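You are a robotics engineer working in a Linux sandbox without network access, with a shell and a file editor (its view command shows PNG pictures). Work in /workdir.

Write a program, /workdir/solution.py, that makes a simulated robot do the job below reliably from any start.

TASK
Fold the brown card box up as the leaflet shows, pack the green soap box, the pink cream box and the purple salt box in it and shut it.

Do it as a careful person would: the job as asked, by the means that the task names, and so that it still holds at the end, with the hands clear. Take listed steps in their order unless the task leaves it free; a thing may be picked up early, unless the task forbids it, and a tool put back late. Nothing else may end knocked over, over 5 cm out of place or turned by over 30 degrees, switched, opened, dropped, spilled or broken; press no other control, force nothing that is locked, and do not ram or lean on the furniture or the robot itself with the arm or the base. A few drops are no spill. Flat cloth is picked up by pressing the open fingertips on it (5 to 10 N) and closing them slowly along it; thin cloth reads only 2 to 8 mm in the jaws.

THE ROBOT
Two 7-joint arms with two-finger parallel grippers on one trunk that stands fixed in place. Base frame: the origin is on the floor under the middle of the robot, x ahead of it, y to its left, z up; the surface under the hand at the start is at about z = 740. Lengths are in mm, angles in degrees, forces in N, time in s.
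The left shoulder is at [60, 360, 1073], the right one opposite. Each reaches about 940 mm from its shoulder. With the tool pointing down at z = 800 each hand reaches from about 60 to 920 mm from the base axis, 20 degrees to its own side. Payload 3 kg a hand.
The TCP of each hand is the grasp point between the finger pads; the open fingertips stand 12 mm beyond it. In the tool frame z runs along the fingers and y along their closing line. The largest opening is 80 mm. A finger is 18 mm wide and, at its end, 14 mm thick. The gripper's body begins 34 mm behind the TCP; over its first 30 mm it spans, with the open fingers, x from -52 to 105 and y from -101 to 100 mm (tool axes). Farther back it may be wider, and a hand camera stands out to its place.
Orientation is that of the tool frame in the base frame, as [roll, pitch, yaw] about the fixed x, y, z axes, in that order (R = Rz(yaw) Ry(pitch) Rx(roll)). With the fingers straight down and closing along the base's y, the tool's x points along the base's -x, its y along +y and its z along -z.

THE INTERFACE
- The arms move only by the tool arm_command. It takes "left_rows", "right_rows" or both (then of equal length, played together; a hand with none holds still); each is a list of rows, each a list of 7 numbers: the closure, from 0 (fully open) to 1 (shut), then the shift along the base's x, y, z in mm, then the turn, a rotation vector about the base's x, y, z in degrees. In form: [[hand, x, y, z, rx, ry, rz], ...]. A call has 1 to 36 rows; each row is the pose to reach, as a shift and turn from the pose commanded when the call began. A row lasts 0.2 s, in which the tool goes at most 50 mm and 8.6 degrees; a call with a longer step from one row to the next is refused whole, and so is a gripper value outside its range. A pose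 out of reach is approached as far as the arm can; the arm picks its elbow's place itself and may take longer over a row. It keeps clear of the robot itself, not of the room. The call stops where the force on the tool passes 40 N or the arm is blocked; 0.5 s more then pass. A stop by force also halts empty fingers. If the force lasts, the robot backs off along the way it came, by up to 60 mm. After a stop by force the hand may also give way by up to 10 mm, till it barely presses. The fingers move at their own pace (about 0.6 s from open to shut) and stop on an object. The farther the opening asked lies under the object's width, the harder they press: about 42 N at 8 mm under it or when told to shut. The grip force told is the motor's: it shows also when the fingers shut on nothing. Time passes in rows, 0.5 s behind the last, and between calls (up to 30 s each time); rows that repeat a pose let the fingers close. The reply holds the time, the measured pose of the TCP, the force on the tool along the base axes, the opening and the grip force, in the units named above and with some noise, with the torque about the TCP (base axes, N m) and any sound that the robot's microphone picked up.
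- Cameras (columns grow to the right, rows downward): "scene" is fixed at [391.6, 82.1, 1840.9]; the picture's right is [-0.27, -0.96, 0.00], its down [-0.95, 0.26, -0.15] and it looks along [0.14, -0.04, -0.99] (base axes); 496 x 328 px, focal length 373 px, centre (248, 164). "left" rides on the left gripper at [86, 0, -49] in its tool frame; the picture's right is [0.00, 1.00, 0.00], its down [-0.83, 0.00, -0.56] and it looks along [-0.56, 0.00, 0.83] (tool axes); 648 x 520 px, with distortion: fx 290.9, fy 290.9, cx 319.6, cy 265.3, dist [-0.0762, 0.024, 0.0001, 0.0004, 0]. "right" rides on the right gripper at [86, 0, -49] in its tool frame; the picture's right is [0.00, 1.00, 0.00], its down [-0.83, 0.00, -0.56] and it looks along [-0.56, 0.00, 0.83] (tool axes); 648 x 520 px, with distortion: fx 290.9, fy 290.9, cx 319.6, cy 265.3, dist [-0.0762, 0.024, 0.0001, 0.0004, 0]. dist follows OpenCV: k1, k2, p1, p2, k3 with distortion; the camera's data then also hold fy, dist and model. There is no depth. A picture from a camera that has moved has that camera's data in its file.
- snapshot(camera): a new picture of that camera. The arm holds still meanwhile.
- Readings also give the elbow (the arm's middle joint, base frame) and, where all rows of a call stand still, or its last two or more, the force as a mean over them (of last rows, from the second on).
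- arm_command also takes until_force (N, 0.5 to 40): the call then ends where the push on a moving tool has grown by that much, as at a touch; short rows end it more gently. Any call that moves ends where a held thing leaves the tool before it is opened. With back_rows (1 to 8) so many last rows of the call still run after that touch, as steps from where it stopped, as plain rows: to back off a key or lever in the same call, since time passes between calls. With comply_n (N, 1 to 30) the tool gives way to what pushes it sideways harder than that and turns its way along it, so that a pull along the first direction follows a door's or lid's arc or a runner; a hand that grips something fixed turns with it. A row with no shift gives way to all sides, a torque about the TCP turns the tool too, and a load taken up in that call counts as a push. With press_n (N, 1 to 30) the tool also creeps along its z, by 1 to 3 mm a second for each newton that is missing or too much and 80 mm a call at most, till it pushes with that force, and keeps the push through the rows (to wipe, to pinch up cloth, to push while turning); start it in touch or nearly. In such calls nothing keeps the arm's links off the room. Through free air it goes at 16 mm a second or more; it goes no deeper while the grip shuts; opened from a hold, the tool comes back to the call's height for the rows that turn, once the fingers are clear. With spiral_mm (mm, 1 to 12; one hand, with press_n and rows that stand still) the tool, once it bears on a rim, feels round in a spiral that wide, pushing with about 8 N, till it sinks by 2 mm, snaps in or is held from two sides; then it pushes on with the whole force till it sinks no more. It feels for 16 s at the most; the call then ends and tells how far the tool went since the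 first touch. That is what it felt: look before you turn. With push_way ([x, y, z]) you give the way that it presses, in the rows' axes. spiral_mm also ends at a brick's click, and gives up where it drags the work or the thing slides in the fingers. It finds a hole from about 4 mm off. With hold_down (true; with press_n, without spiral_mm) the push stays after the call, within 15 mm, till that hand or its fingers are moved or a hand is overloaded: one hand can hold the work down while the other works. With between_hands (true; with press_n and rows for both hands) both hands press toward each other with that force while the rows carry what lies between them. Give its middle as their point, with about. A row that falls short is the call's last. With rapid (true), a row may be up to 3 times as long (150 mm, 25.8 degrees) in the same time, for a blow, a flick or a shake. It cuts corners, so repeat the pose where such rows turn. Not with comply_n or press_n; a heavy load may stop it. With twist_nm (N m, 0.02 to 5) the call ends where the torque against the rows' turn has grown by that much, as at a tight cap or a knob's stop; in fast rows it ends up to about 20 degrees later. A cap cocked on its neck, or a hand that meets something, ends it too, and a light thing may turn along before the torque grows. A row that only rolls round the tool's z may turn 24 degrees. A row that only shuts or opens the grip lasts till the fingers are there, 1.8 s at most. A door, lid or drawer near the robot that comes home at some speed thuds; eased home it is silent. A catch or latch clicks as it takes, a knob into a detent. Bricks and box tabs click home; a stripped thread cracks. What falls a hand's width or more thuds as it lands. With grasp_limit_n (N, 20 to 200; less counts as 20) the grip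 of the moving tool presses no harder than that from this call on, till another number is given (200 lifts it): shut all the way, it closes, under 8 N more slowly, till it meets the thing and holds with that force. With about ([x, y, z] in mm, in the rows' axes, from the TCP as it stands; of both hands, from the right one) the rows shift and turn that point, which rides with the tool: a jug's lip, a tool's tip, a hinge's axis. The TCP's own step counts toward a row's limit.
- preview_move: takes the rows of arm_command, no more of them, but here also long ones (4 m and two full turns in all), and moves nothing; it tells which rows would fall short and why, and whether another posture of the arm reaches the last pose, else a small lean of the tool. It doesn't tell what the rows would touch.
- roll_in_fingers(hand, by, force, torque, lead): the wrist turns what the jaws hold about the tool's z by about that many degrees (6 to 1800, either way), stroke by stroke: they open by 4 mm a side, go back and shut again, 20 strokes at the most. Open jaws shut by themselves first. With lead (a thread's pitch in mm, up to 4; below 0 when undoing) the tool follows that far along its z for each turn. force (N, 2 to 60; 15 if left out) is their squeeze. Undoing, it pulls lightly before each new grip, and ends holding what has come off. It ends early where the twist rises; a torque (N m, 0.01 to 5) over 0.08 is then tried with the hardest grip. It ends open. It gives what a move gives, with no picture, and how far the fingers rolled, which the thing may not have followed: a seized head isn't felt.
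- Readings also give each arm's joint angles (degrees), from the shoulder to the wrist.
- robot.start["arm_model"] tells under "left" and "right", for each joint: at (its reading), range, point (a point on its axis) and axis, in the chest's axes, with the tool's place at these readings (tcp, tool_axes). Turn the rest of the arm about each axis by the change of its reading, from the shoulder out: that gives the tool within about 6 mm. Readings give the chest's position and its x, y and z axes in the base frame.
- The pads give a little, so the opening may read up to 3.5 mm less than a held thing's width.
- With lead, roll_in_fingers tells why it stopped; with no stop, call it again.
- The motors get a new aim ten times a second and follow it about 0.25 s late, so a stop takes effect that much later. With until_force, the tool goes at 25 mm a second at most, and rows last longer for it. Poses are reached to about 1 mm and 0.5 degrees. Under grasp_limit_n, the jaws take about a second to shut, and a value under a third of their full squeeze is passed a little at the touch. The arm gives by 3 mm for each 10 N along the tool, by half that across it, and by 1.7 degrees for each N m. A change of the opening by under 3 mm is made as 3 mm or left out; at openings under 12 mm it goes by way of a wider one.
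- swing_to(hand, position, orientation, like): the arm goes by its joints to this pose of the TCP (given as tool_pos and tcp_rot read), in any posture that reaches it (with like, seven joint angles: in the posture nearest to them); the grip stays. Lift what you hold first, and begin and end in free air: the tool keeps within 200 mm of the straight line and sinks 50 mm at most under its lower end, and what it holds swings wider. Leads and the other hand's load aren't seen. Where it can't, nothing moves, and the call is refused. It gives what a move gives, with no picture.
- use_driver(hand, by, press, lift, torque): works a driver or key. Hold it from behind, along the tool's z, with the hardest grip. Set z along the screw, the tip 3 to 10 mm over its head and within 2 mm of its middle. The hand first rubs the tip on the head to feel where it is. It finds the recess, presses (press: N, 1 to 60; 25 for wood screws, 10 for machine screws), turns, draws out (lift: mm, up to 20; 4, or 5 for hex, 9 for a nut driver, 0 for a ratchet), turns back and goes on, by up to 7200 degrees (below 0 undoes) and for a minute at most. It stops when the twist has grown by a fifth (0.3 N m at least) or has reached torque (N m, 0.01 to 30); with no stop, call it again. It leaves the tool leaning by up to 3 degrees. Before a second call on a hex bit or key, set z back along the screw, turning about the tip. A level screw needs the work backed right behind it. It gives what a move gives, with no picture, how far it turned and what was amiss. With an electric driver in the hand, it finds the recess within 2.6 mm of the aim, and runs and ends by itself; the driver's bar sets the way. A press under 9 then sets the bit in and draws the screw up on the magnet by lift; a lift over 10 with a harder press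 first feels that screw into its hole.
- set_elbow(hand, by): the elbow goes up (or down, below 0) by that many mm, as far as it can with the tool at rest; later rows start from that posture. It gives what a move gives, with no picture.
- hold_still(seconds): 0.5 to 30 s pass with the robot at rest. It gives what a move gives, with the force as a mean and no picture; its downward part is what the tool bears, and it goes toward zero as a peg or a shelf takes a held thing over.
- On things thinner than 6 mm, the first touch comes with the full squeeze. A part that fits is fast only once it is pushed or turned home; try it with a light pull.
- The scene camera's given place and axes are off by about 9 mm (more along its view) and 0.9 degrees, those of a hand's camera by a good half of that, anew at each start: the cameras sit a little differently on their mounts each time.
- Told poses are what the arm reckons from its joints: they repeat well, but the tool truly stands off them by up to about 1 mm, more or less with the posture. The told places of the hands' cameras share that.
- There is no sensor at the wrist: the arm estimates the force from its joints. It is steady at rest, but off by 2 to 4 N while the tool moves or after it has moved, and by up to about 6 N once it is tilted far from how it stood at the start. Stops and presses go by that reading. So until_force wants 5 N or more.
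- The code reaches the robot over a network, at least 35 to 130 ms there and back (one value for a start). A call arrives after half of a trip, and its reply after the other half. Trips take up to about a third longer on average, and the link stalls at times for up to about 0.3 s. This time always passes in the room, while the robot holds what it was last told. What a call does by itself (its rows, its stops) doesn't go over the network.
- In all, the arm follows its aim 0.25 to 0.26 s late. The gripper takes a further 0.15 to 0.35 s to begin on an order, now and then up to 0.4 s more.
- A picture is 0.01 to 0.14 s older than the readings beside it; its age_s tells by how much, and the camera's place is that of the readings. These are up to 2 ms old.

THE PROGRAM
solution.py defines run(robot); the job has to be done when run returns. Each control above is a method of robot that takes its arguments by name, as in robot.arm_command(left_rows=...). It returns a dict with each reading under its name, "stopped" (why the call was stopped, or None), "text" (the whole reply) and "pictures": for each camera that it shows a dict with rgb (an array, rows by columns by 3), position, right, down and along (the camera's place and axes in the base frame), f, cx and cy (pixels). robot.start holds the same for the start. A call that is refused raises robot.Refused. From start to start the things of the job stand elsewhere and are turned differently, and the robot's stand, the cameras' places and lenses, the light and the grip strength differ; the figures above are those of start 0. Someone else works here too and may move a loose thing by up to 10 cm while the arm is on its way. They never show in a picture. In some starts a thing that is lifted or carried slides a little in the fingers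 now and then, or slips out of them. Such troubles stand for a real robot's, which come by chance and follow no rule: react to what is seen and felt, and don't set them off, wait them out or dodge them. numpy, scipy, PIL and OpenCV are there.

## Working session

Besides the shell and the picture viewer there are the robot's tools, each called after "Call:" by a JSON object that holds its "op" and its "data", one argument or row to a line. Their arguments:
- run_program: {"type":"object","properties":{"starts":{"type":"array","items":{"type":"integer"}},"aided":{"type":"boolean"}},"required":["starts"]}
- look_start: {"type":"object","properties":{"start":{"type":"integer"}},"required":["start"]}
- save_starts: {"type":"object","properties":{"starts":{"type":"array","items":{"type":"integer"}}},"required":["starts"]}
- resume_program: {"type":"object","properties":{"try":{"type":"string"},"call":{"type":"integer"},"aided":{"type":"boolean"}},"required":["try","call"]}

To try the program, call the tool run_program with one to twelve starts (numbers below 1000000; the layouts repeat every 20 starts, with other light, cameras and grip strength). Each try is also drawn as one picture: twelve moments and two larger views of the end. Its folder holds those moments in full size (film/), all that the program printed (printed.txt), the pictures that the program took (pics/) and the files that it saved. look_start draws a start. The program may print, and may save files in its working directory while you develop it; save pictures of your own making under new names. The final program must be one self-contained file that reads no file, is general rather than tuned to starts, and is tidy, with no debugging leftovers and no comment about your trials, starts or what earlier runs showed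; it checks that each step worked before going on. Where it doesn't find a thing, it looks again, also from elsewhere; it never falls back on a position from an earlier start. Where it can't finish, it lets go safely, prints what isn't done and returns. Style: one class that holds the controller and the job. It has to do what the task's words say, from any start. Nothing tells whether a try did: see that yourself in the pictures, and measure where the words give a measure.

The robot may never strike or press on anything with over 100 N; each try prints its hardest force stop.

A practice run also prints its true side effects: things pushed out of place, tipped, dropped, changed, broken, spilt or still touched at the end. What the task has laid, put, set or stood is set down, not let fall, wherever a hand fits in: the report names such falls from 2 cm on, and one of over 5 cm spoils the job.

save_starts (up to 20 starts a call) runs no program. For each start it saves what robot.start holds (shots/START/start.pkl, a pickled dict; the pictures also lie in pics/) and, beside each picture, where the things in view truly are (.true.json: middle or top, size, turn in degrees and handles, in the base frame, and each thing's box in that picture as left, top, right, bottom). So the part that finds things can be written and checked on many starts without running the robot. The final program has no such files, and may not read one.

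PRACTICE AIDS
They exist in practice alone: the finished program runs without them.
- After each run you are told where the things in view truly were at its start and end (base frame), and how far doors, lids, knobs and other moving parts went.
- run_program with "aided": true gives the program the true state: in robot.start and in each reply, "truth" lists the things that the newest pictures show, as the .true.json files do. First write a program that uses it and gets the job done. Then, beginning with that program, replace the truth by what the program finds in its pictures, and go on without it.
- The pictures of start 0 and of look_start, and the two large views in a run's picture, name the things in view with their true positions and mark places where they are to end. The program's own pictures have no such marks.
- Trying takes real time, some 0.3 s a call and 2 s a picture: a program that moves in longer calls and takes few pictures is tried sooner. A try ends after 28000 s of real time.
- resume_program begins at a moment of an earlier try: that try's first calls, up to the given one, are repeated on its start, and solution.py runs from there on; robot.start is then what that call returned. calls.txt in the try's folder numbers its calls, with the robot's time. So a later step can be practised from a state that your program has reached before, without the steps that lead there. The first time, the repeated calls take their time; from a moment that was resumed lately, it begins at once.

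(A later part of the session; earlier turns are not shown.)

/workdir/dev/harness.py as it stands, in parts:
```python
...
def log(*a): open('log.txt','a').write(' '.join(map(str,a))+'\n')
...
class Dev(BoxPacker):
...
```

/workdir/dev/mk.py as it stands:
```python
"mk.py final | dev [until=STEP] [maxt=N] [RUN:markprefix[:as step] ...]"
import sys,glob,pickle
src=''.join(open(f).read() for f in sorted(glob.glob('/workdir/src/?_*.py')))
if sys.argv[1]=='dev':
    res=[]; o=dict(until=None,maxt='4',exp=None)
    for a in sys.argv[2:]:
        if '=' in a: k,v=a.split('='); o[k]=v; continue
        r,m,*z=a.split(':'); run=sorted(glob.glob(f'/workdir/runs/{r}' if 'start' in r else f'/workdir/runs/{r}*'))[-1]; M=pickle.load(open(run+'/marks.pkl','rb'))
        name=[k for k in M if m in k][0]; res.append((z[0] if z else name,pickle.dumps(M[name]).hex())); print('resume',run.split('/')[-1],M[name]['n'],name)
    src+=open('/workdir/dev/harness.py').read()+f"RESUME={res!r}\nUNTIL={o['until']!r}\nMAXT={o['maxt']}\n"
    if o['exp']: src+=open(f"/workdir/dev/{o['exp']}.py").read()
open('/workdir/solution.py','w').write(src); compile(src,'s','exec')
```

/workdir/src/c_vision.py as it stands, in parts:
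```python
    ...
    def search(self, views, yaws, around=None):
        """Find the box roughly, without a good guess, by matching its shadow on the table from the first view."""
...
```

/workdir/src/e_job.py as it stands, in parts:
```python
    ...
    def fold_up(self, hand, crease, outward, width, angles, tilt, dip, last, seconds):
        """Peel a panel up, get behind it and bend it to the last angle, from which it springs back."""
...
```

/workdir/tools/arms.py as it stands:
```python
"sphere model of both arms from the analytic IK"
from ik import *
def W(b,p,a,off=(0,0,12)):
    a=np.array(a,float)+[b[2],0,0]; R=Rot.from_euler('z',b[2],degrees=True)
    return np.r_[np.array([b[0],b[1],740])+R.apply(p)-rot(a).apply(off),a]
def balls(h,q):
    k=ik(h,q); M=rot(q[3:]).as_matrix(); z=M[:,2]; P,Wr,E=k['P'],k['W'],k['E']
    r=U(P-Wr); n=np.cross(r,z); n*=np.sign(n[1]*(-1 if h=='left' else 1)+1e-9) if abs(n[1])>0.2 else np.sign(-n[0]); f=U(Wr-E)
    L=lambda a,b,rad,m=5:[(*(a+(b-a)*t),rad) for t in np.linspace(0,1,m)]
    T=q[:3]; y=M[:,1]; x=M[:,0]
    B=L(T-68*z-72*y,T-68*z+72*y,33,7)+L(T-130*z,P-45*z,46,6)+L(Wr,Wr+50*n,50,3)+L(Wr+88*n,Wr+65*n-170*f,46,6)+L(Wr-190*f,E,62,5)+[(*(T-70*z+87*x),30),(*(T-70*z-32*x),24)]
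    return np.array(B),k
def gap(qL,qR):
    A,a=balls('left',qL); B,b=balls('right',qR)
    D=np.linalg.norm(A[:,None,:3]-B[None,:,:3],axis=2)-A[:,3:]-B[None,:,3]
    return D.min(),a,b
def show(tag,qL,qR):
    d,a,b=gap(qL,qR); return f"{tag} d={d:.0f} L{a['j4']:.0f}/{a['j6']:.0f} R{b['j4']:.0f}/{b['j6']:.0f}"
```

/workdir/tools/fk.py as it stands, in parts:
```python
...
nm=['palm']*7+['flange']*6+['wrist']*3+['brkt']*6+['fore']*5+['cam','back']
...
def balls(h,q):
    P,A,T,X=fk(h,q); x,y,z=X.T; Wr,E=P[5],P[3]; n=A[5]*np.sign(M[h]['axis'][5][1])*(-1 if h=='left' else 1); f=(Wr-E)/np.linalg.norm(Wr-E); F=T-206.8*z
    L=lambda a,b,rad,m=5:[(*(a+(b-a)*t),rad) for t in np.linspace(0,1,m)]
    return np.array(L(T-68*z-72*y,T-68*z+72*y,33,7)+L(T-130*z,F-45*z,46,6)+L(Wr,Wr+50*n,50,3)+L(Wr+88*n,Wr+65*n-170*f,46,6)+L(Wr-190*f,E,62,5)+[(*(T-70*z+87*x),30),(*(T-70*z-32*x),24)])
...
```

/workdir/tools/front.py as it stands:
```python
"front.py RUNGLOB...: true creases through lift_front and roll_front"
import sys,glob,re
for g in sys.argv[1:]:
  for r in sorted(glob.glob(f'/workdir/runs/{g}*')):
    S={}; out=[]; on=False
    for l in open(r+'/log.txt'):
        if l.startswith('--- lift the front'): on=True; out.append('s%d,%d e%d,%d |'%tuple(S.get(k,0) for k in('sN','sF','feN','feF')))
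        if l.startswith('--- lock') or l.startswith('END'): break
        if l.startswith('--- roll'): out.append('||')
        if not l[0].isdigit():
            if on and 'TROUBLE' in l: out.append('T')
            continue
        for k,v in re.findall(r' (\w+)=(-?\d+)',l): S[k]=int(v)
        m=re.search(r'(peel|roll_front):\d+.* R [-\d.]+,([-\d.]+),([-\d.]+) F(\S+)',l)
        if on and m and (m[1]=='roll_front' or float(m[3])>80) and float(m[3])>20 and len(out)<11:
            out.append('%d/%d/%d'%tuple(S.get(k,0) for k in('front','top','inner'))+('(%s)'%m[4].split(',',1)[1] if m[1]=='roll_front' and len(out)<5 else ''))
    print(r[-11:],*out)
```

```bash
cd /workdir/runs; sed -n '/raise the first/,$p' 052_start79/log.txt | sed -n '6,40p' | cut -c1-200 | sed 's/the force on the tool.*//'; for s in 77 56 66; do grep -B1 -m1 TROUBLE 052_start$s/log.txt | head -1 | cut -c1-130; done; cd ../tools; python fk.py 052_start79 25 | head
```

```text
13 [16] bear_down:658 L -0.3,84.9,8.8 F-2,-1,-2 g80.0 
14 [17] bear_down:659 L 0.1,84.8,4.7 F-2,-1,-0 g80.0 TOUCH
15 [18] press:671 L 0.2,84.8,4.2 F-4,-3,17 g80.0 
16 [19] inspect:645 L 0.2,84.8,4.2 F-4,-3,17 g80.0 R -30.0,-164.6,150.5 F-1,-0,2 g80.0 
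17 [19] locate:476 snap right
   LOCATE moved 0.3 454.5,139.5,-2.4 err 2.0,3.4,-0.1 0.1s
18 [21] peel:739 L -0.1,84.9,4.2 F-4,-3,17 g80.0 R -161.8,-72.1,20.2 F-2,1,2 g0.0 
19 [22] peel:742 L -0.1,84.9,4.2 F-4,-3,17 g80.0 R -161.8,-72.5,7.5 F-2,2,3 g0.0 
20 [24] peel:743 R -162.0,-71.7,1.8 F-3,1,1 g0.0 TOUCH
21 [24] peel:746 R -161.7,-71.8,1.6 F-3,1,1 g0.0 
22 [26] press:671 L -0.4,84.7,4.0 F-5,-1,24 g80.0 
23 [28] peel:753 L 2.1,85.4,3.9 F2,-1,20 g80.0 R -132.7,-73.5,45.2 F-9,-4,5 g0.0 brown@457,136,741,-1,0 sN=49 
24 [29] peel:754 L 2.2,85.4,3.9 F2,-2,21 g80.0 R -163.7,-72.0,36.2 F-1,-0,1 g0.0 sN=20 
25 [30] press:671 L 2.2,85.4,3.9 F-0,-2,22 g80.0 
26 [30] press:671 L 2.2,85.4,4.0 F-3,-1,21 g80.0 
27 [34] fold_up:773 R -61.2,-70.8,32.2 F-0,2,8 g0.0 brown@465,138,741,-1,0 feN=-4 beN=-4 sN=137 stopped in row 15 (left hand): 
   TROUBLE a move was cut short (stopped in row 15 (left hand): 
28 [35] lift_off:625 R -63.1,-72.0,53.9 F-4,3,1 g0.0 brown@473,138,741,3,0 feN=-1 sN=108 beN=-1 
29 [36] lift_off:626 R -62.1,-72.0,126.8 F0,1,2 g0.0 sN=71 
30 [38] lift_off:624 L -0.9,85.2,4.4 F-1,-2,3 g80.0 
31 [39] lift_off:625 L -1.2,84.8,29.1 F-1,-2,-1 g80.0 
32 [40] lift_off:626 L -1.4,85.1,128.9 F-1,-2,0 g80.0 
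33 [41] hover:636 L 0.4,84.7,128.9 F-1,-1,1 g80.0 R -32.2,-165.6,146.8 F-1,1,3 g79.6 
34 [41] locate:476 snap left
35 [41] locate:476 snap right
   LOCATE moved 19.4 474.7,141.2,3.2 err 1.9,3.3,0.0 sN 71/71 feN 0/-1 beN -0/-1 0.5s
36 [44] bear_down:658 L 0.0,85.0,8.2 F-2,-2,-1 g80.0 
37 [45] bear_down:659 L 0.3,84.9,5.3 F-2,-2,-0 g80.0 TOUCH
38 [46] press:671 L 0.5,84.7,4.3 F-1,-2,17 g79.6 
39 [46] inspect:645 L 0.5,84.7,4.3 F-2,-1,17 g79.6 R -30.0,-165.5,150.0 F-1,1,2 g79.6 
40 [46] locate:476 snap right
   LOCATE moved 0.6 475.1,141.4,3.1 err 2.1,3.7,0.0 sN 73/71 feN -1/-1 beN -0/-1 0.3s
41 [49] peel:739 L -0.1,84.5,4.3 F-2,-2,18 g79.6 R -162.3,-71.8,20.6 F-1,2,1 g0.0 
42 [50] peel:742 R -161.4,-71.3,13.6 F-1,2,1 g10.0 stopped in row 1 (right hand): 
   TROUBLE a move was cut short (stopped in row 1 (right hand): 
27 [35] fold_up:773 R -58.7,-71.6,32.6 F-1,-1,8 g0.0 brown@449,49,741,23,0 feN=-8 beN=-8 sN=139 stopped in row 15 (left hand): the
27 [35] fold_up:773 R -60.3,-71.6,31.7 F0,-0,6 g0.0 brown@449,126,741,16,0 feN=-10 sN=140 beN=-11 stopped in row 15 (left hand): t
29 [36] fold_up:773 R -57.0,-71.8,33.5 F-3,-0,6 g0.0 brown@524,201,741,19,0 feN=-8 beN=-8 sN=138 stopped in row 15 (left hand): th
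79 ise first side 8 brkt/back #30
```

```bash
cd /workdir/tools; cat fk.py | head -50; grep -n "def \|^[A-Z]" arms.py | head -20
```

```text
"gap between the arms from logged joints"
import pickle,json,glob,sys,re,numpy as np
from scipy.spatial.transform import Rotation as Rot
M=pickle.load(open('/workdir/shots/4/start.pkl','rb'))['arm_model']
nm=['palm']*7+['flange']*6+['wrist']*3+['brkt']*6+['fore']*5+['cam','back']
def fk(h,q):
    m=M[h]; R=np.eye(3); t=np.zeros(3); P=[]; A=[]
    for p,a,at,v in zip(m['point'],m['axis'],m['at'],q):
        p=np.array(p); a=np.array(a); P.append(R@p+t+[0,0,1073]); A.append(R@a)
        r=Rot.from_rotvec(a*(v-at),degrees=True).as_matrix(); t=t+R@(p-r@p); R=R@r
    return np.array(P),np.array(A),R@m['tcp']+t+[0,0,1073],R@np.array(m['tool_axes']).T
def balls(h,q):
    P,A,T,X=fk(h,q); x,y,z=X.T; Wr,E=P[5],P[3]; n=A[5]*np.sign(M[h]['axis'][5][1])*(-1 if h=='left' else 1); f=(Wr-E)/np.linalg.norm(Wr-E); F=T-206.8*z
    L=lambda a,b,rad,m=5:[(*(a+(b-a)*t),rad) for t in np.linspace(0,1,m)]
    return np.array(L(T-68*z-72*y,T-68*z+72*y,33,7)+L(T-130*z,F-45*z,46,6)+L(Wr,Wr+50*n,50,3)+L(Wr+88*n,Wr+65*n-170*f,46,6)+L(Wr-190*f,E,62,5)+[(*(T-70*z+87*x),30),(*(T-70*z-32*x),24)])
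def gap(a,b):
    A,B=balls('left',a),balls('right',b); D=np.linalg.norm(A[:,None,:3]-B[None,:,:3],axis=2)-A[:,3:]-B[None,:,3]; i,j=np.unravel_index(D.argmin(),D.shape)
    return D.min(),nm[i],nm[j]
if __name__=='__main__':
  lim=float(sys.argv[2])
  for run in sorted(glob.glob(f'/workdir/runs/{sys.argv[1]}*')):
    J={j[0]:j[1:] for j in map(json.loads,open(run+'/joints.txt'))}; st=''; W={}
    for l in open(run+'/log.txt'):
        if l.startswith('---'): st=l[4:].split(' (')[0].replace('the ','')
        elif l[0].isdigit() and int(l.split()[0]) in J:
            n=int(l.split()[0]); g=gap(*J[n])
            if g[0]<W.get(st,(lim,))[0]: W[st]=(*g,n,l.split()[2])
    print(run.split('start')[1],' | '.join(f"{k[-14:]} {v[0]:.0f} {v[1]}/{v[2]} #{v[3]}" for k,v in W.items()))
3:def W(b,p,a,off=(0,0,12)):
6:def balls(h,q):
13:def gap(qL,qR):
17:def show(tag,qL,qR):
```

View /workdir/runs/052_start79/film.png

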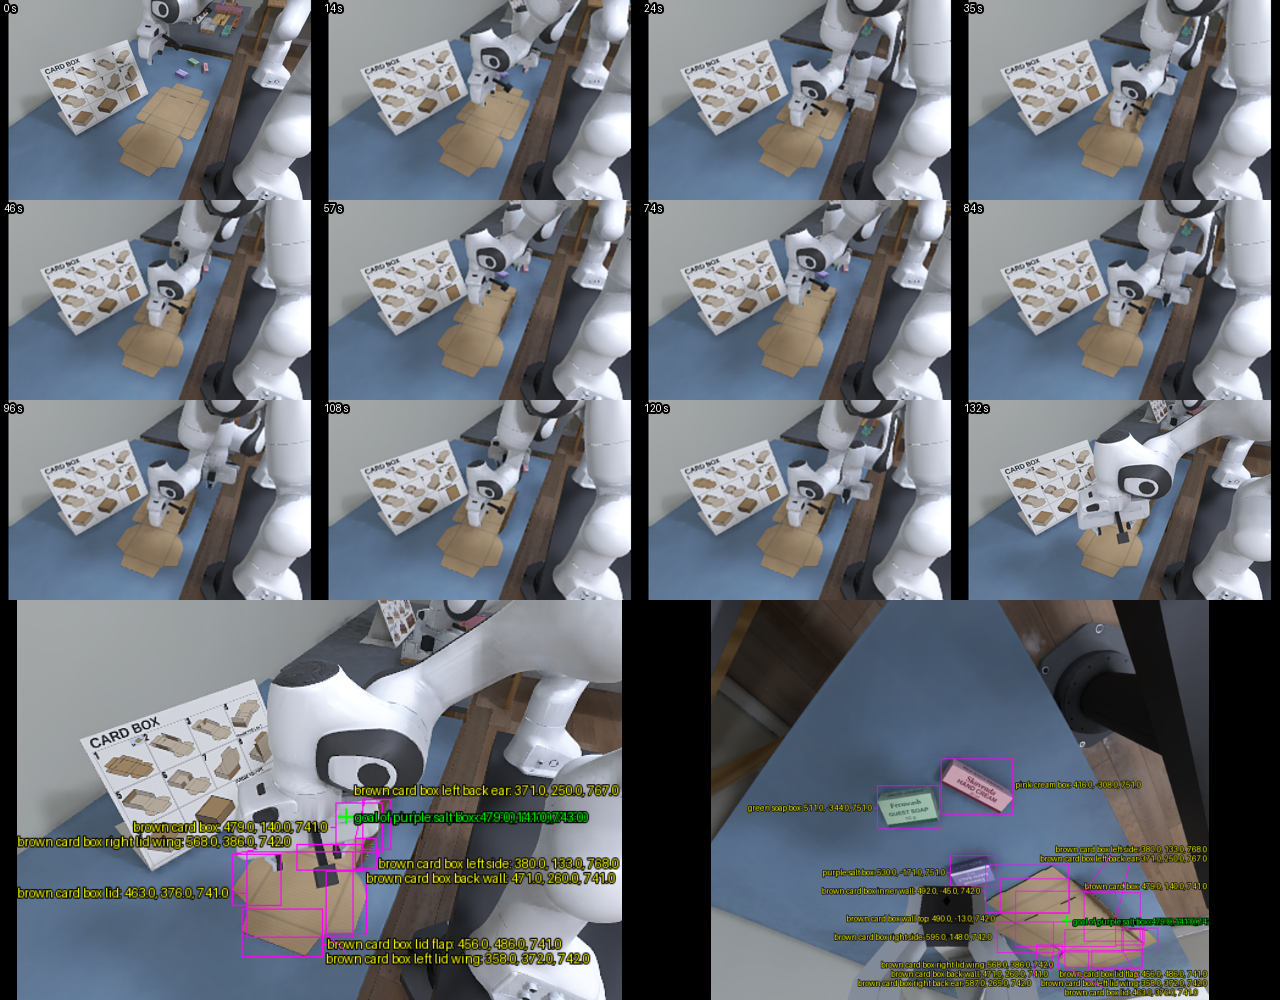

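```bash
cd /workdir/tools; cat > t8.py <<'E'
from fk import *
for run in sorted(glob.glob('/workdir/runs/049*')+glob.glob('/workdir/runs/05[12]*')):
    J={j[0]:j[1:] for j in map(json.loads,open(run+'/joints.txt'))}
    for l in open(run+'/log.txt'):
        m=re.search(r'^(\d+) .*fold_up.* R (-[56]\d\.\d),[-\d.]+,([\d.]+) F(\S+)',l)
        if m:
            n=int(m[1]); A,B=balls('left',J[n][0]),balls('right',J[n][1]); D=np.linalg.norm(A[:,None,:3]-B[None,:,:3],axis=2)-A[:,3:]-B[None,:,3]
            P={}
            for i in range(len(A)):
                for j in range(len(B)): P[nm[i],nm[j]]=min(P.get((nm[i],nm[j]),999),D[i,j])
            print(run[-11:],'STOP' if 'stopped' in l else '    ',m[2],m[3],m[4],*[f'{a}/{b} {v:.0f}' for (a,b),v in sorted(P.items(),key=lambda x:x[1])[:2]],'Lj',[round(x) for x in J[n][0][3:6]]); break
E
python t8.py
```

```text
049_start21      -55.0 19.4 0,2,1 palm/palm 33 palm/back 39 Lj [112, 4, 35]
049_start22      -58.3 26.4 -10,-2,19 palm/palm 35 palm/back 42 Lj [136, 4, 23]
049_start23      -55.2 27.3 -8,0,17 palm/palm 35 brkt/brkt 37 Lj [107, 9, 37]
049_start24      -56.1 18.6 1,1,1 brkt/flange 21 palm/palm 35 Lj [137, 4, 23]
049_start25      -58.6 26.4 -13,-2,17 brkt/flange 31 palm/palm 33 Lj [133, 9, 26]
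049_start26      -57.5 26.2 -14,-4,17 palm/palm 36 palm/back 42 Lj [142, 10, 20]
049_start27      -54.7 18.8 -0,-2,0 brkt/flange 17 palm/palm 35 Lj [113, 1, 35]
049_start30      -56.5 26.7 -9,-1,18 palm/palm 34 palm/back 41 Lj [136, -1, 23]
049_start31      -57.1 27.7 -10,-2,17 brkt/flange 20 palm/palm 33 Lj [141, 7, 21]
049_start37      -57.3 25.3 -13,-3,17 palm/palm 34 palm/back 41 Lj [146, 15, 15]
049_start39      -59.3 25.8 -16,-6,18 palm/palm 34 brkt/flange 35 Lj [145, 4, 18]
051_start41      -56.9 27.3 -11,-1,16 palm/palm 37 palm/back 42 Lj [112, 4, 35]
051_start44      -59.6 26.3 -14,-7,15 brkt/flange 19 palm/palm 36 Lj [137, 4, 22]
051_start47      -60.0 26.6 -16,-7,15 brkt/flange 8 palm/palm 36 Lj [114, 6, 34]
051_start51      -60.0 25.8 -17,-8,18 brkt/flange 24 palm/palm 37 Lj [141, 7, 20]
051_start52      -59.9 26.2 -14,-5,17 brkt/flange 13 palm/palm 35 Lj [135, 5, 23]
051_start53      -59.7 26.7 -15,-6,17 brkt/flange 3 palm/palm 35 Lj [118, 2, 33]
051_start54      -59.4 25.5 -15,-4,16 palm/palm 35 brkt/flange 44 Lj [134, 3, 24]
051_start55 STOP -58.3 31.2 -1,-1,9 palm/palm 36 brkt/flange 43 Lj [117, 7, 33]
051_start56      -59.1 25.8 -15,-2,17 palm/palm 34 palm/back 43 Lj [150, 14, 14]
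051_start57 STOP -57.5 32.6 0,-0,6 brkt/brkt 25 palm/palm 36 Lj [146, 21, 16]
051_start58      -59.9 25.2 -16,-5,16 palm/palm 35 brkt/flange 36 Lj [145, 1, 18]
051_start59      -60.3 25.5 -15,-6,17 brkt/flange 30 palm/palm 35 Lj [145, 8, 18]
052_start56 STOP -60.3 31.7 0,-0,6 palm/palm 36 palm/back 46 Lj [150, 14, 15]
052_start60      -55.6 28.2 -9,2,13 brkt/brkt 21 palm/palm 35 Lj [110, 11, 34]
052_start62      -56.9 26.9 -13,-2,18 palm/palm 34 brkt/flange 41 Lj [135, 10, 23]
052_start63      -55.0 28.0 -10,1,15 brkt/brkt 33 palm/palm 34 Lj [107, 9, 37]
052_start64      -59.5 26.6 -13,-5,17 brkt/flange 15 palm/palm 34 Lj [137, 6, 23]
052_start65      -58.6 26.5 -11,-6,17 brkt/flange 32 palm/palm 35 Lj [134, 9, 25]
052_start66 STOP -57.0 33.5 -3,-0,6 palm/palm 37 brkt/flange 45 Lj [142, 10, 20]
052_start68      -58.1 26.6 -12,-6,18 brkt/flange 32 palm/palm 37 Lj [134, 8, 25]
052_start71      -57.7 26.8 -12,-4,15 brkt/flange 21 palm/palm 35 Lj [141, 7, 21]
052_start75      -56.0 26.7 -9,-1,17 palm/palm 36 palm/back 42 Lj [117, 6, 33]
052_start77 STOP -58.7 32.6 -1,-1,8 brkt/brkt 30 palm/palm 37 Lj [146, 13, 15]
052_start79 STOP -61.2 32.2 -0,2,8 brkt/flange 33 palm/palm 36 Lj [145, 4, 18]
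```

```bash
cd /workdir; cat > dev/x2.py <<'E'

_go=Dev.go
def go(s,hand,*way,**o):
    if sys._getframe(1).f_code.co_name=='fold_up' and len(way)>10:
        _go(s,hand,*way[:8],**o)
        for w in way[8:-1]: _go(s,hand,w,**o)
        for k in (0.2,0.4,0.6,0.8,1): _go(s,hand,way[-2]+k*np.nan_to_num(way[-1]-way[-2]),**o)
        return
    return _go(s,hand,*way,**o)
Dev.go=go
E
python dev/mk.py dev maxt=0 exp=x2 "until=bring the blank within reach" "052_start79:raise the first"
```

```text
resume 052_start79 9 raise the first side
```

Call:
{"op": "resume_program", "data": {
  "try": "052_start79",
  "call": 9,
  "aided": true
}}

```text
start 79: the program ran to its end; ended at 50 s after 35 calls; force stops 0; side effects: post box is still touched; post box back is still touched; picture: runs/053_start79/film.png
truly, at the start (base frame, mm): brown card box middle [452.0, 136.0, 741.0], turned -2.0 degrees; green soap box middle [511.0, -344.0, 751.0], turned 150.0 degrees; brown card box inside top [453.0, 138.0, 743.0], turned -2.0 degrees; pink cream box middle [416.0, -308.0, 751.0], turned 109.0 degrees; purple salt box middle [530.0, -171.0, 751.0], turned -20.0 degrees; brown card box right side middle [568.0, 131.0, 741.0], turned to -0.0 degrees (shut 90.0, open 0.0); brown card box right back ear middle [573.0, 249.0, 741.0], turned to 0.0 degrees (shut 90.0, open 0.0); brown card box back wall middle [458.0, 257.0, 741.0], turned to -0.0 degrees (shut 90.0, open 0.0); leaflet middle [791.0, 249.0, 873.0], turned -110.0 degrees; brown card box right front ear middle [563.0, 14.0, 741.0], turned to -0.0 degrees (shut 90.0, open 0.0); brown card box front wall middle [447.0, 15.0, 741.0], turned to -0.0 degrees (shut 90.0, open 0.0); brown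 card box right lid wing middle [567.0, 371.0, 741.0], turned to 0.0 degrees (shut 90.0, open 0.0); brown card box left side middle [337.0, 141.0, 741.0], turned to -0.0 degrees (shut 90.0, open 0.0); brown card box wall top middle [446.0, -17.0, 741.0], turned to -0.0 degrees (shut 90.0, open 0.0); brown card box lid middle [462.0, 372.0, 741.0], turned to 0.0 degrees (shut 90.0, open 0.0); brown card box left back ear middle [342.0, 258.0, 741.0], turned to 0.0 degrees (shut 90.0, open 0.0)
truly, at the end (base frame, mm): brown card box middle [458.0, 136.0, 741.0], turned -1.0 degrees; brown card box inside top [458.0, 138.0, 743.0], turned -1.0 degrees; pink cream box middle [416.0, -308.0, 751.0], turned 109.0 degrees; purple salt box middle [530.0, -171.0, 751.0], turned -20.0 degrees; brown card box back wall middle [459.0, 257.0, 741.0], turned to 0.0 degrees (shut 90.0, open 0.0); brown card box left back ear middle [357.0, 250.0, 771.0], turned to -33.3 degrees (shut 90.0, open 0.0); brown card box right back ear middle [575.0, 252.0, 742.0], turned to 0.1 degrees (shut 90.0, open 0.0); brown card box left side middle [372.0, 137.0, 771.0], turned to 91.7 degrees (shut 90.0, open 0.0); brown card box right side middle [573.0, 135.0, 742.0], turned to 0.1 degrees (shut 90.0, open 0.0); brown card box lid middle [461.0, 373.0, 742.0], turned to 0.0 degrees (shut 90.0, open 0.0); brown card box left front ear middle [354.0, 25.0, 771.0], turned to -33.3 degrees (shut 90.0, open 0.0); brown card box wall top middle [456.0, -17.0, 742.0], turned to -0.0 degrees (shut 90.0, open 0.0); brown card box inner wall middle [455.0, -49.0, 742.0], turned to -0.0 degrees (shut 90.0, open 0.0); brown card box front wall middle [456.0, 15.0, 742.0], turned to -0.0 degrees (shut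 90.0, open 0.0); brown card box right lid wing middle [566.0, 375.0, 742.0], turned to 0.1 degrees (shut 90.0, open 0.0); brown card box left lid wing middle [356.0, 378.0, 742.0], turned to 0.1 degrees (shut 90.0, open 0.0)
truly, parts that move: brown card box right side turns from 90 (shut) to 0 (open) degrees: -0 at the start, -0 to 0.1 on the way, 0.1 at the end; brown card box right back ear turns from 90 (shut) to 0 (open) degrees: 0 at the start, 0 to 0.1 on the way, 0.1 at the end; brown card box back wall turns from 90 (shut) to 0 (open) degrees: -0 at the start, -0 to -0 on the way, 0 at the end; brown card box right front ear turns from 90 (shut) to 0 (open) degrees: -0 at the start, -0 to -0 on the way, -0 at the end; brown card box front wall turns from 90 (shut) to 0 (open) degrees: -0 at the start, -0 to -0 on the way, -0 at the end; brown card box right lid wing turns from 90 (shut) to 0 (open) degrees: 0 at the start, 0 to 0.1 on the way, 0.1 at the end; brown card box left side turns from 90 (shut) to 0 (open) degrees: -0 at the start, -0 to 156.7 on the way, 91.7 at the end; brown card box wall top turns from 90 (shut) to 0 (open) degrees: -0 at the start, -0 to -0 on the way, -0 at the end
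dev stop
```

```bash
cd /workdir/runs; tail -22 053*/log.txt | cut -c1-170
```

```text
25 [29] peel:753 L 1.9,85.3,3.9 F3,1,20 g80.0 R -132.9,-73.8,44.7 F-14,-5,7 g0.0 brown@457,137,741,-1,0 sN=48 
26 [30] peel:754 L 1.9,85.3,3.9 F3,1,20 g80.0 R -163.1,-72.3,36.6 F-1,2,1 g0.0 sN=20 
27 [30] press:671 L 2.0,85.3,3.9 F-1,2,23 g80.0 
28 [31] press:671 L 2.0,85.3,4.0 F0,2,20 g80.0 
29 [34] fold_up:773 L -0.4,84.6,4.0 F-0,2,20 g80.0 R -117.0,-71.9,44.2 F-5,4,-2 g0.0 sN=74 
30 [34] fold_up:773 L -0.4,84.6,4.0 F0,2,20 g80.0 R -102.8,-71.7,46.9 F-4,1,1 g0.0 sN=88 
31 [35] fold_up:773 L -0.3,84.4,4.0 F1,1,20 g80.0 R -91.0,-72.3,47.2 F-5,3,0 g0.0 sN=102 
32 [36] fold_up:773 L -0.3,84.4,4.0 F0,1,20 g80.0 R -79.2,-72.1,43.7 F-5,2,2 g0.0 sN=118 
33 [37] fold_up:773 L -0.3,84.4,4.0 F0,1,21 g80.0 R -68.4,-71.9,36.5 F-7,2,2 g0.0 sN=134 
34 [37] fold_up:773 L -0.3,84.4,4.0 F1,1,20 g80.0 R -66.7,-71.9,34.7 F-7,3,5 g0.0 feN=-3 sN=136 beN=-3 
35 [38] fold_up:773 L -0.3,84.4,4.0 F1,1,19 g80.0 R -64.6,-71.7,32.2 F-8,2,8 g0.0 feN=-8 sN=140 beN=-8 
36 [39] fold_up:773 L -0.3,84.4,4.0 F1,1,20 g80.0 R -62.3,-71.9,29.8 F-12,0,9 g0.0 feN=-16 sN=143 beN=-16 
37 [40] fold_up:773 L -0.3,84.4,4.0 F1,1,20 g80.0 R -60.4,-71.6,27.2 F-13,-1,11 g0.0 feN=-25 sN=146 beN=-25 
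38 [40] fold_up:773 L -0.3,84.4,4.0 F2,1,19 g80.0 R -58.5,-71.6,24.1 F-15,-1,13 g0.0 feN=-35 sN=150 beN=-35 
39 [46] fold_up:774 L -0.3,84.4,4.0 F1,1,19 g80.0 R -56.9,-71.6,21.2 F-10,2,6 g0.0 feN=-64 sN=157 beN=-64 
40 [48] fold_up:775 L -0.3,84.4,4.0 F1,2,19 g80.0 R -129.3,-72.3,84.1 F-2,0,2 g0.0 feN=-33 sN=92 beN=-33 
41 [50] inspect:645 L -0.4,84.7,4.0 F0,1,20 g80.0 R -29.5,-165.1,149.9 F-2,3,1 g79.6 
42 [50] locate:476 snap right
   LOCATE moved 2.2 459.6,139.8,-0.8 err 1.9,3.6,0.0 sN 92/92 feN -32/-33 beN -33/-33 0.3s
43 [50] run:1250 snap left
44 [50] run:1250 snap right
END sN=92 sF=0 feN=-33 feF=-0 beN=-33 beF=0 front=-0 top=-0 inner=-0 back=0 lid=0 wN=0 wF=0 flap=0
```

```bash
cd /workdir/runs; sed -n '/roll the inner/,$p' 052_start60/log.txt | sed -n '8,48p' | cut -c1-150 | sed -E 's/the force on the tool.*//; s/ L [-0-9.,]+ F[-0-9,]+ g[0-9.]+//; s/(roll_front|lock_tabs)//'; python ../tools/front.py 052
```

```text
111 [170] :856 R 0.3,-83.1,65.8 F-3,-5,1 g42.8 top=45 inner=13 front=91 feN=96 feF=96 sN=83 
112 [171] :858 R 0.2,-79.5,54.2 F-2,2,6 g43.9 top=62 inner=20 feN=98 feF=98 
113 [172] :861 inner=22 
114 [176] :863 R 0.8,-86.0,34.7 F-2,1,13 g8.8 brown@537,202,742,-11,0 inner=119 feN=90 feF=90 sN=88 sF=88 
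115 [179] :869 R 0.2,-78.0,37.6 F1,3,-1 g29.9 inner=96 top=47 front=87 
--- lock the tabs (call 115)
116 [180] :879 R 0.9,-78.3,18.3 F-3,-0,5 g30.3 brown@537,199,741,-11,0 inner=102 front=89 top=53 
117 [182] :880 R 1.1,-86.0,17.5 F-0,2,4 g8.8 brown@539,201,742,-12,0 front=90 inner=119 top=60 
118 [185] :887 R 1.0,-85.1,17.4 F-7,-5,22 g8.8 
119 [188] :887 R 1.1,-85.0,17.6 F-5,-3,21 g8.8 brown@538,203,741,-11,0 
120 [191] :887 R 1.0,-85.4,17.6 F-6,-5,20 g8.8 
121 [194] :887 R 0.5,-85.4,17.6 F-6,-6,20 g8.8 inner=118 top=62 
122 [197] :888 R 1.0,-83.8,16.8 F-8,-6,24 g16.7 brown@538,200,741,-11,0 inner=104 top=66 
123 [199] :889 R 0.5,-85.5,17.1 F-3,-0,2 g8.8 brown@538,202,742,-11,0 inner=114 
   TROUBLE the tabs did not click home
124 [200] lift_off:625 
125 [201] lift_off:626 
126 [203] lift_off:624 R 0.7,-87.8,17.4 F-1,-0,1 g32.0 inner=104 top=61 
127 [204] lift_off:625 R 0.6,-88.0,41.8 F-2,1,-3 g32.0 brown@535,189,753,-11,5 inner=99 front=88 top=50 lid=2 
128 [205] lift_off:626 R 0.9,-89.0,129.7 F-1,0,-3 g32.3 brown@534,182,823,-11,16 inner=97 top=48 back=2 
129 [207] hover:636 R 0.8,-79.2,139.7 F-0,1,-3 g44.2 brown@539,207,741,-11,0 inner=70 top=36 front=52 feN=84 feF=84 lid=-0 sN=86 sF=86 back=0 
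130 [207] locate:476 snap right
   LOCATE moved 4.7 535.5,206.3,-11.5 err -3.1,-1.4,-0.4 0.1s
131 [209] :878 R 0.6,-78.9,72.3 F-1,-0,-1 g44.2 
132 [210] :879 R 1.8,-76.1,60.4 F1,-0,2 g44.5 inner=76 top=42 front=50 sF=87 stopped in row 6 (right hand): 
   TROUBLE a move was cut short (stopped in row 6 (right hand): 
133 [212] lift_off:625 
134 [212] lift_off:626 
135 [213] lift_off:625 R 1.3,-75.4,84.4 F-2,1,-4 g44.2 inner=70 top=36 sF=86 
136 [214] lift_off:626 R 1.0,-75.5,128.8 F-1,0,-3 g44.2 
137 [215] hover:636 R -0.4,-79.0,138.7 F-1,1,-3 g44.2 
138 [215] locate:476 snap right
   LOCATE moved 2.6 537.9,206.7,-11.1 err -1.0,-0.7,0.0 0.2s
139 [217] :878 R -0.9,-78.7,71.1 F-2,-0,-2 g44.2 
140 [219] :879 R 2.1,-74.3,59.5 F1,-1,4 g44.2 brown@541,210,742,-11,0 inner=74 top=45 front=47 feF=86 sN=88 sF=88 stopped in row 6 (right han
   TROUBLE a move was cut short (stopped in row 6 (right hand): 
141 [220] lift_off:625 
142 [220] lift_off:626 
143 [222] lift_off:625 R 1.1,-75.1,83.6 F-2,1,-4 g44.2 inner=70 top=36 feF=84 sN=86 sF=86 
144 [223] lift_off:626 R 1.5,-74.9,128.6 F-1,1,-3 g44.2 
145 [224] hover:636 R -1.1,-79.6,139.1 F-1,2,-2 g44.2 
052_start56
052_start60 s86,86 e83,84 | 6/2/-2 6/2/-2 54/13/7 20/4/0 || 31/6/0 55/13/8 89/7/2 63/7/2 91/45/13
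052_start62 s86,87 e83,83 | 46/17/14 15/2/-1 || 32/8/4(-2,0) 56/12/8 90/7/2 64/7/2 91/47/13 89/73/13 89/93/69
052_start63 s86,86 e82,83 | 7/3/-2 7/3/-2 54/13/7 20/5/0 || 31/7/2 55/14/8 90/8/2 62/8/2 91/46/13
052_start64 s89,86 e83,85 | 3/4/-2 3/4/-2 51/16/8 19/6/0 || 32/9/2 55/15/7 90/10/2 63/8/2 91/49/13
052_start65 s89,86 e84,84 | 7/3/-2 7/3/-2 54/13/7 20/5/0 || 34/8/2 56/14/8 90/9/2 90/9/2 64/7/2
052_start66 s88,86 e83,83 | 45/20/13 14/4/-1 || 29/9/4(-3,1) 54/15/8 90/8/2 62/8/2 91/45/13 91/60/25 89/82/85
052_start68 s88,86 e82,82 | 46/18/14 15/2/-1 || 29/8/4(-6,3) 55/13/8 90/7/2 63/7/2 91/47/13 89/63/24 89/84/80
052_start71 s89,86 e84,84 | 45/21/13 16/6/0 || 29/10/4(-3,1) 54/16/8 90/9/2 62/9/2 91/47/14 88/76/14 88/95/67
052_start75 s88,86 e83,85 | 44/20/14 14/4/-1 || 28/11/4(-4,2) 54/16/8 90/9/2 62/9/2 91/46/13 89/74/13 89/96/65
052_start77
052_start79
```

```bash
cd /workdir/runs; for s in 052_start63 052_start68 052_start62; do echo $s; sed -n '/lock the tabs/,/near back/p' $s/log.txt | head -19 | cut -c1-130 | sed -E 's/the force on the tool.*//; s/ L [-0-9.,]+ F[-0-9,]+ g[0-9.]+//; s/(roll_front|lock_tabs)//; s/^[0-9]+ \[[0-9]+\] //; s/ (fe|be)[NF]=[-0-9]+//g; s/R [-0-9.]+,//'; done
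```

```text
052_start63
--- lock the tabs (call 118)
:879 -78.1,19.0 F-2,-2,8 g30.7 inner=107 top=46 
:880 -85.7,18.1 F-2,-2,8 g8.6 brown@537,202,742,-11,0 inner=122 top=58 sF=88 sN=88 
:887 -85.3,17.8 F-5,-6,21 g9.1 inner=119 top=60 
:887 -85.1,17.9 F-6,-7,22 g8.9 
:887 -84.6,17.4 F-4,-6,21 g9.8 inner=115 top=64 
:887 -84.8,17.4 F-5,-7,21 g9.1 
:888 -83.7,16.7 F-6,-5,27 g17.0 brown@538,200,742,-11,0 inner=100 top=70 
:889 -85.4,17.5 F0,1,2 g8.9 brown@537,202,742,-11,0 inner=112 top=68 
   TROUBLE the tabs did not click home
lift_off:625 
lift_off:626 
lift_off:624 -88.1,17.8 F-0,0,4 g32.2 inner=102 top=63 
lift_off:625 -88.4,41.5 F0,-1,-3 g32.2 brown@535,190,753,-11,5 inner=97 top=52 lid=2 
lift_off:626 -88.2,129.8 F-0,-0,-1 g32.4 brown@534,182,821,-11,16 inner=95 front=87 top=49 back=2 
hover:636 -78.7,139.2 F-0,-1,-1 g44.4 brown@538,208,741,-11,0 inner=70 top=37 front=52 lid=-0 sN=86 
locate:476 snap right
   LOCATE moved 8.2 541.5,208.7,-10.6 err 3.1,1.1,0.7 0.1s
:878 -79.1,72.1 F1,-1,0 g44.4 
052_start68
--- lock the tabs (call 100)
:879 -79.2,31.0 F1,1,2 g29.7 brown@498,161,741,-1,0 top=83 stopped in row 1 (right hand): the held thing 
:879 -79.5,16.5 F-0,1,4 g29.8 brown@498,159,741,-1,0 inner=69 top=87 
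:880 -86.2,17.3 F-1,-2,6 g9.0 brown@499,162,742,-1,0 inner=108 top=72 
:887 -85.3,16.6 F-4,-5,18 g9.2 inner=105 top=75 
:887 -84.7,16.8 F-3,-4,19 g9.2 brown@499,164,741,-1,0 inner=100 top=81 heard: click, click
:888 -83.0,14.8 F-5,-2,22 g15.3 inner=93 top=86 
:889 -85.7,17.0 F0,1,-0 g9.1 brown@499,162,742,-1,0 
--- fold the near back ear (call 107)
052_start62
--- lock the tabs (call 102)
:879 -78.9,16.0 F-2,1,2 g30.0 inner=60 top=96 
:880 -86.2,16.4 F-2,1,5 g9.2 brown@487,125,742,-1,0 inner=102 top=78 
:887 -85.9,15.3 F-5,-3,17 g9.2 inner=100 top=81 heard: click, click
:888 -83.9,14.4 F-7,-2,25 g15.5 inner=91 front=90 top=89 
:889 -86.3,16.3 F-0,2,0 g9.2 
--- fold the near back ear (call 107)
```

```bash
cd /workdir/runs; F='s/the force on the tool.*//; s/ g[0-9.]+//g; s/^([0-9]+) \[[0-9]+\]/\1/'; sed -n '/fold the far wing/,$p' 052_start64/log.txt | sed -E "$F" | grep -v 'snap\|lift_off' | head -28 | cut -c1-140; echo; sed -n '/fold the near wing/,$p' 052_start68/log.txt | sed -E "$F" | sed -n '5,11p' | cut -c1-140; echo;  sed -n '/fold the near wing/,$p' 052_start62/log.txt | sed -E "$F" | sed -n '2,10p' | cut -c1-140
```

```text
--- fold the far wing (call 257)
258 peel:739 L 149.6,288.6,21.1 F-1,-1,1 R 0.2,162.2,3.7 F-1,-3,20 
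259 peel:742 L 149.4,288.0,9.8 F-2,-2,3 R 0.2,162.2,3.7 F-1,-3,20 
260 peel:743 L 149.1,288.0,3.4 F-3,-2,4 R 0.2,162.2,3.7 F-1,-2,19 
261 peel:746 L 149.2,288.0,3.4 F-3,-2,4 R 0.2,162.2,3.7 F-1,-2,19 
262 press:671 R 0.2,162.2,3.6 F-4,-3,24 
263 peel:753 L 121.2,288.3,38.1 F-0,-1,-0 R -0.3,163.1,3.4 F-4,-1,23 brown@537,-160,741,-4,0 green@508,-127,754,-94,0 pink@542,-196,754,-4,0
264 peel:754 L 151.8,288.1,37.1 F-2,-1,-0 R -0.3,163.1,3.4 F-4,-0,23 
265 press:671 R -0.2,163.0,3.5 F-0,1,20 
266 fold_up:773 L 55.3,287.2,14.2 F-1,-1,1 R 0.3,162.3,3.5 F-0,-1,20 
267 fold_up:774 R 0.3,162.3,3.5 F-0,0,20 
268 fold_up:775 L 120.4,288.1,85.4 F-1,-1,-0 R 0.4,162.3,3.5 F-0,0,21 
269 inspect:645 L 0.5,340.0,150.6 F-0,-0,2 R 0.2,162.1,3.5 F-1,1,20 
   LOCATE moved 0.4 537.8,-157.0,-4.4 err 0.6,2.7,-0.1 wF 0/1 0.2s
   TROUBLE the crease stands at only 0 degrees
276 hover:636 L -0.4,340.5,230.5 F-1,-1,-0 R -0.3,-19.2,169.7 F3,0,-1 
   LOCATE moved 2.6 537.8,-159.5,-4.3 err 0.9,1.2,0.0 wF -0/1 back 0/0 0.4s
279 hold_lid:1026 R 0.2,160.0,21.8 F1,0,-1 
280 bear_down:658 R 0.4,163.7,8.7 F1,-0,-2 
281 bear_down:659 R 0.6,163.5,4.0 F2,0,1 TOUCH
282 press:671 R 0.6,163.4,3.7 F2,1,13 
283 press:671 R 0.6,163.5,3.6 F0,-1,18 
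284 inspect:645 L -0.4,339.8,150.0 F-1,-1,1 R 0.7,163.5,3.6 F0,-1,18 
   LOCATE moved 1.5 537.4,-158.1,-4.4 err 0.4,2.5,-0.1 wF -0/1 0.2s
286 peel:739 L 150.3,288.4,22.0 F-1,-1,-0 R 0.8,162.2,3.6 F0,-1,18 
287 peel:742 L 149.6,287.9,9.4 F-1,-1,1 R 0.8,162.2,3.6 F1,-1,18 
288 peel:743 L 150.6,287.9,3.5 F0,-1,1 TOUCH
289 peel:746 L 150.6,287.9,3.5 F0,-0,1 

210 peel:746 L -150.4,288.1,4.1 F-1,-2,1 
211 press:671 R -0.0,160.3,3.3 F1,-1,16 
212 press:671 R -0.0,160.3,3.2 F1,-1,21 
213 peel:753 L -119.4,288.4,41.0 F-1,-1,-0 R 2.1,160.3,3.3 F4,-1,21 brown@523,-20,742,-22,0 pink@516,-57,754,-21,0 purple@567,-2,754,158,0 w
214 peel:754 L -151.5,287.9,36.9 F-0,0,0 R 2.1,160.3,3.3 F4,-1,21 
215 press:671 R 2.1,160.3,3.3 F2,-2,20 
216 fold_up:773 L -69.2,288.2,47.2 F-0,-1,-1 brown@509,-22,741,-30,0 green@496,24,754,-119,0 pink@497,-57,754,-29,0 purple@556,-10,754,150,0

207 peel:739 L -149.9,287.9,19.9 F-1,-0,0 R 0.9,158.8,3.2 F0,1,15 
208 peel:742 L -150.1,287.6,9.9 F-2,1,0 R 0.9,158.8,3.2 F1,0,16 
209 peel:743 L -150.5,287.6,3.7 F-2,0,0 TOUCH
210 peel:746 L -150.4,287.5,3.7 F-3,0,1 
211 press:671 R 0.8,158.6,3.2 F-2,-3,17 
212 press:671 R 0.8,158.6,3.1 F-2,-4,22 beF=88 
213 peel:753 L -119.7,288.7,40.4 F-2,0,-1 R 3.9,158.3,3.3 F4,-1,19 brown@525,-21,742,-22,0 pink@519,-57,754,158,0 purple@572,-5,754,158,0 wN
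214 peel:754 L -151.3,288.1,36.7 F-1,1,0 R 3.9,158.4,3.3 F4,-2,19 
215 press:671 R 3.9,158.4,3.3 F2,-1,20 
```

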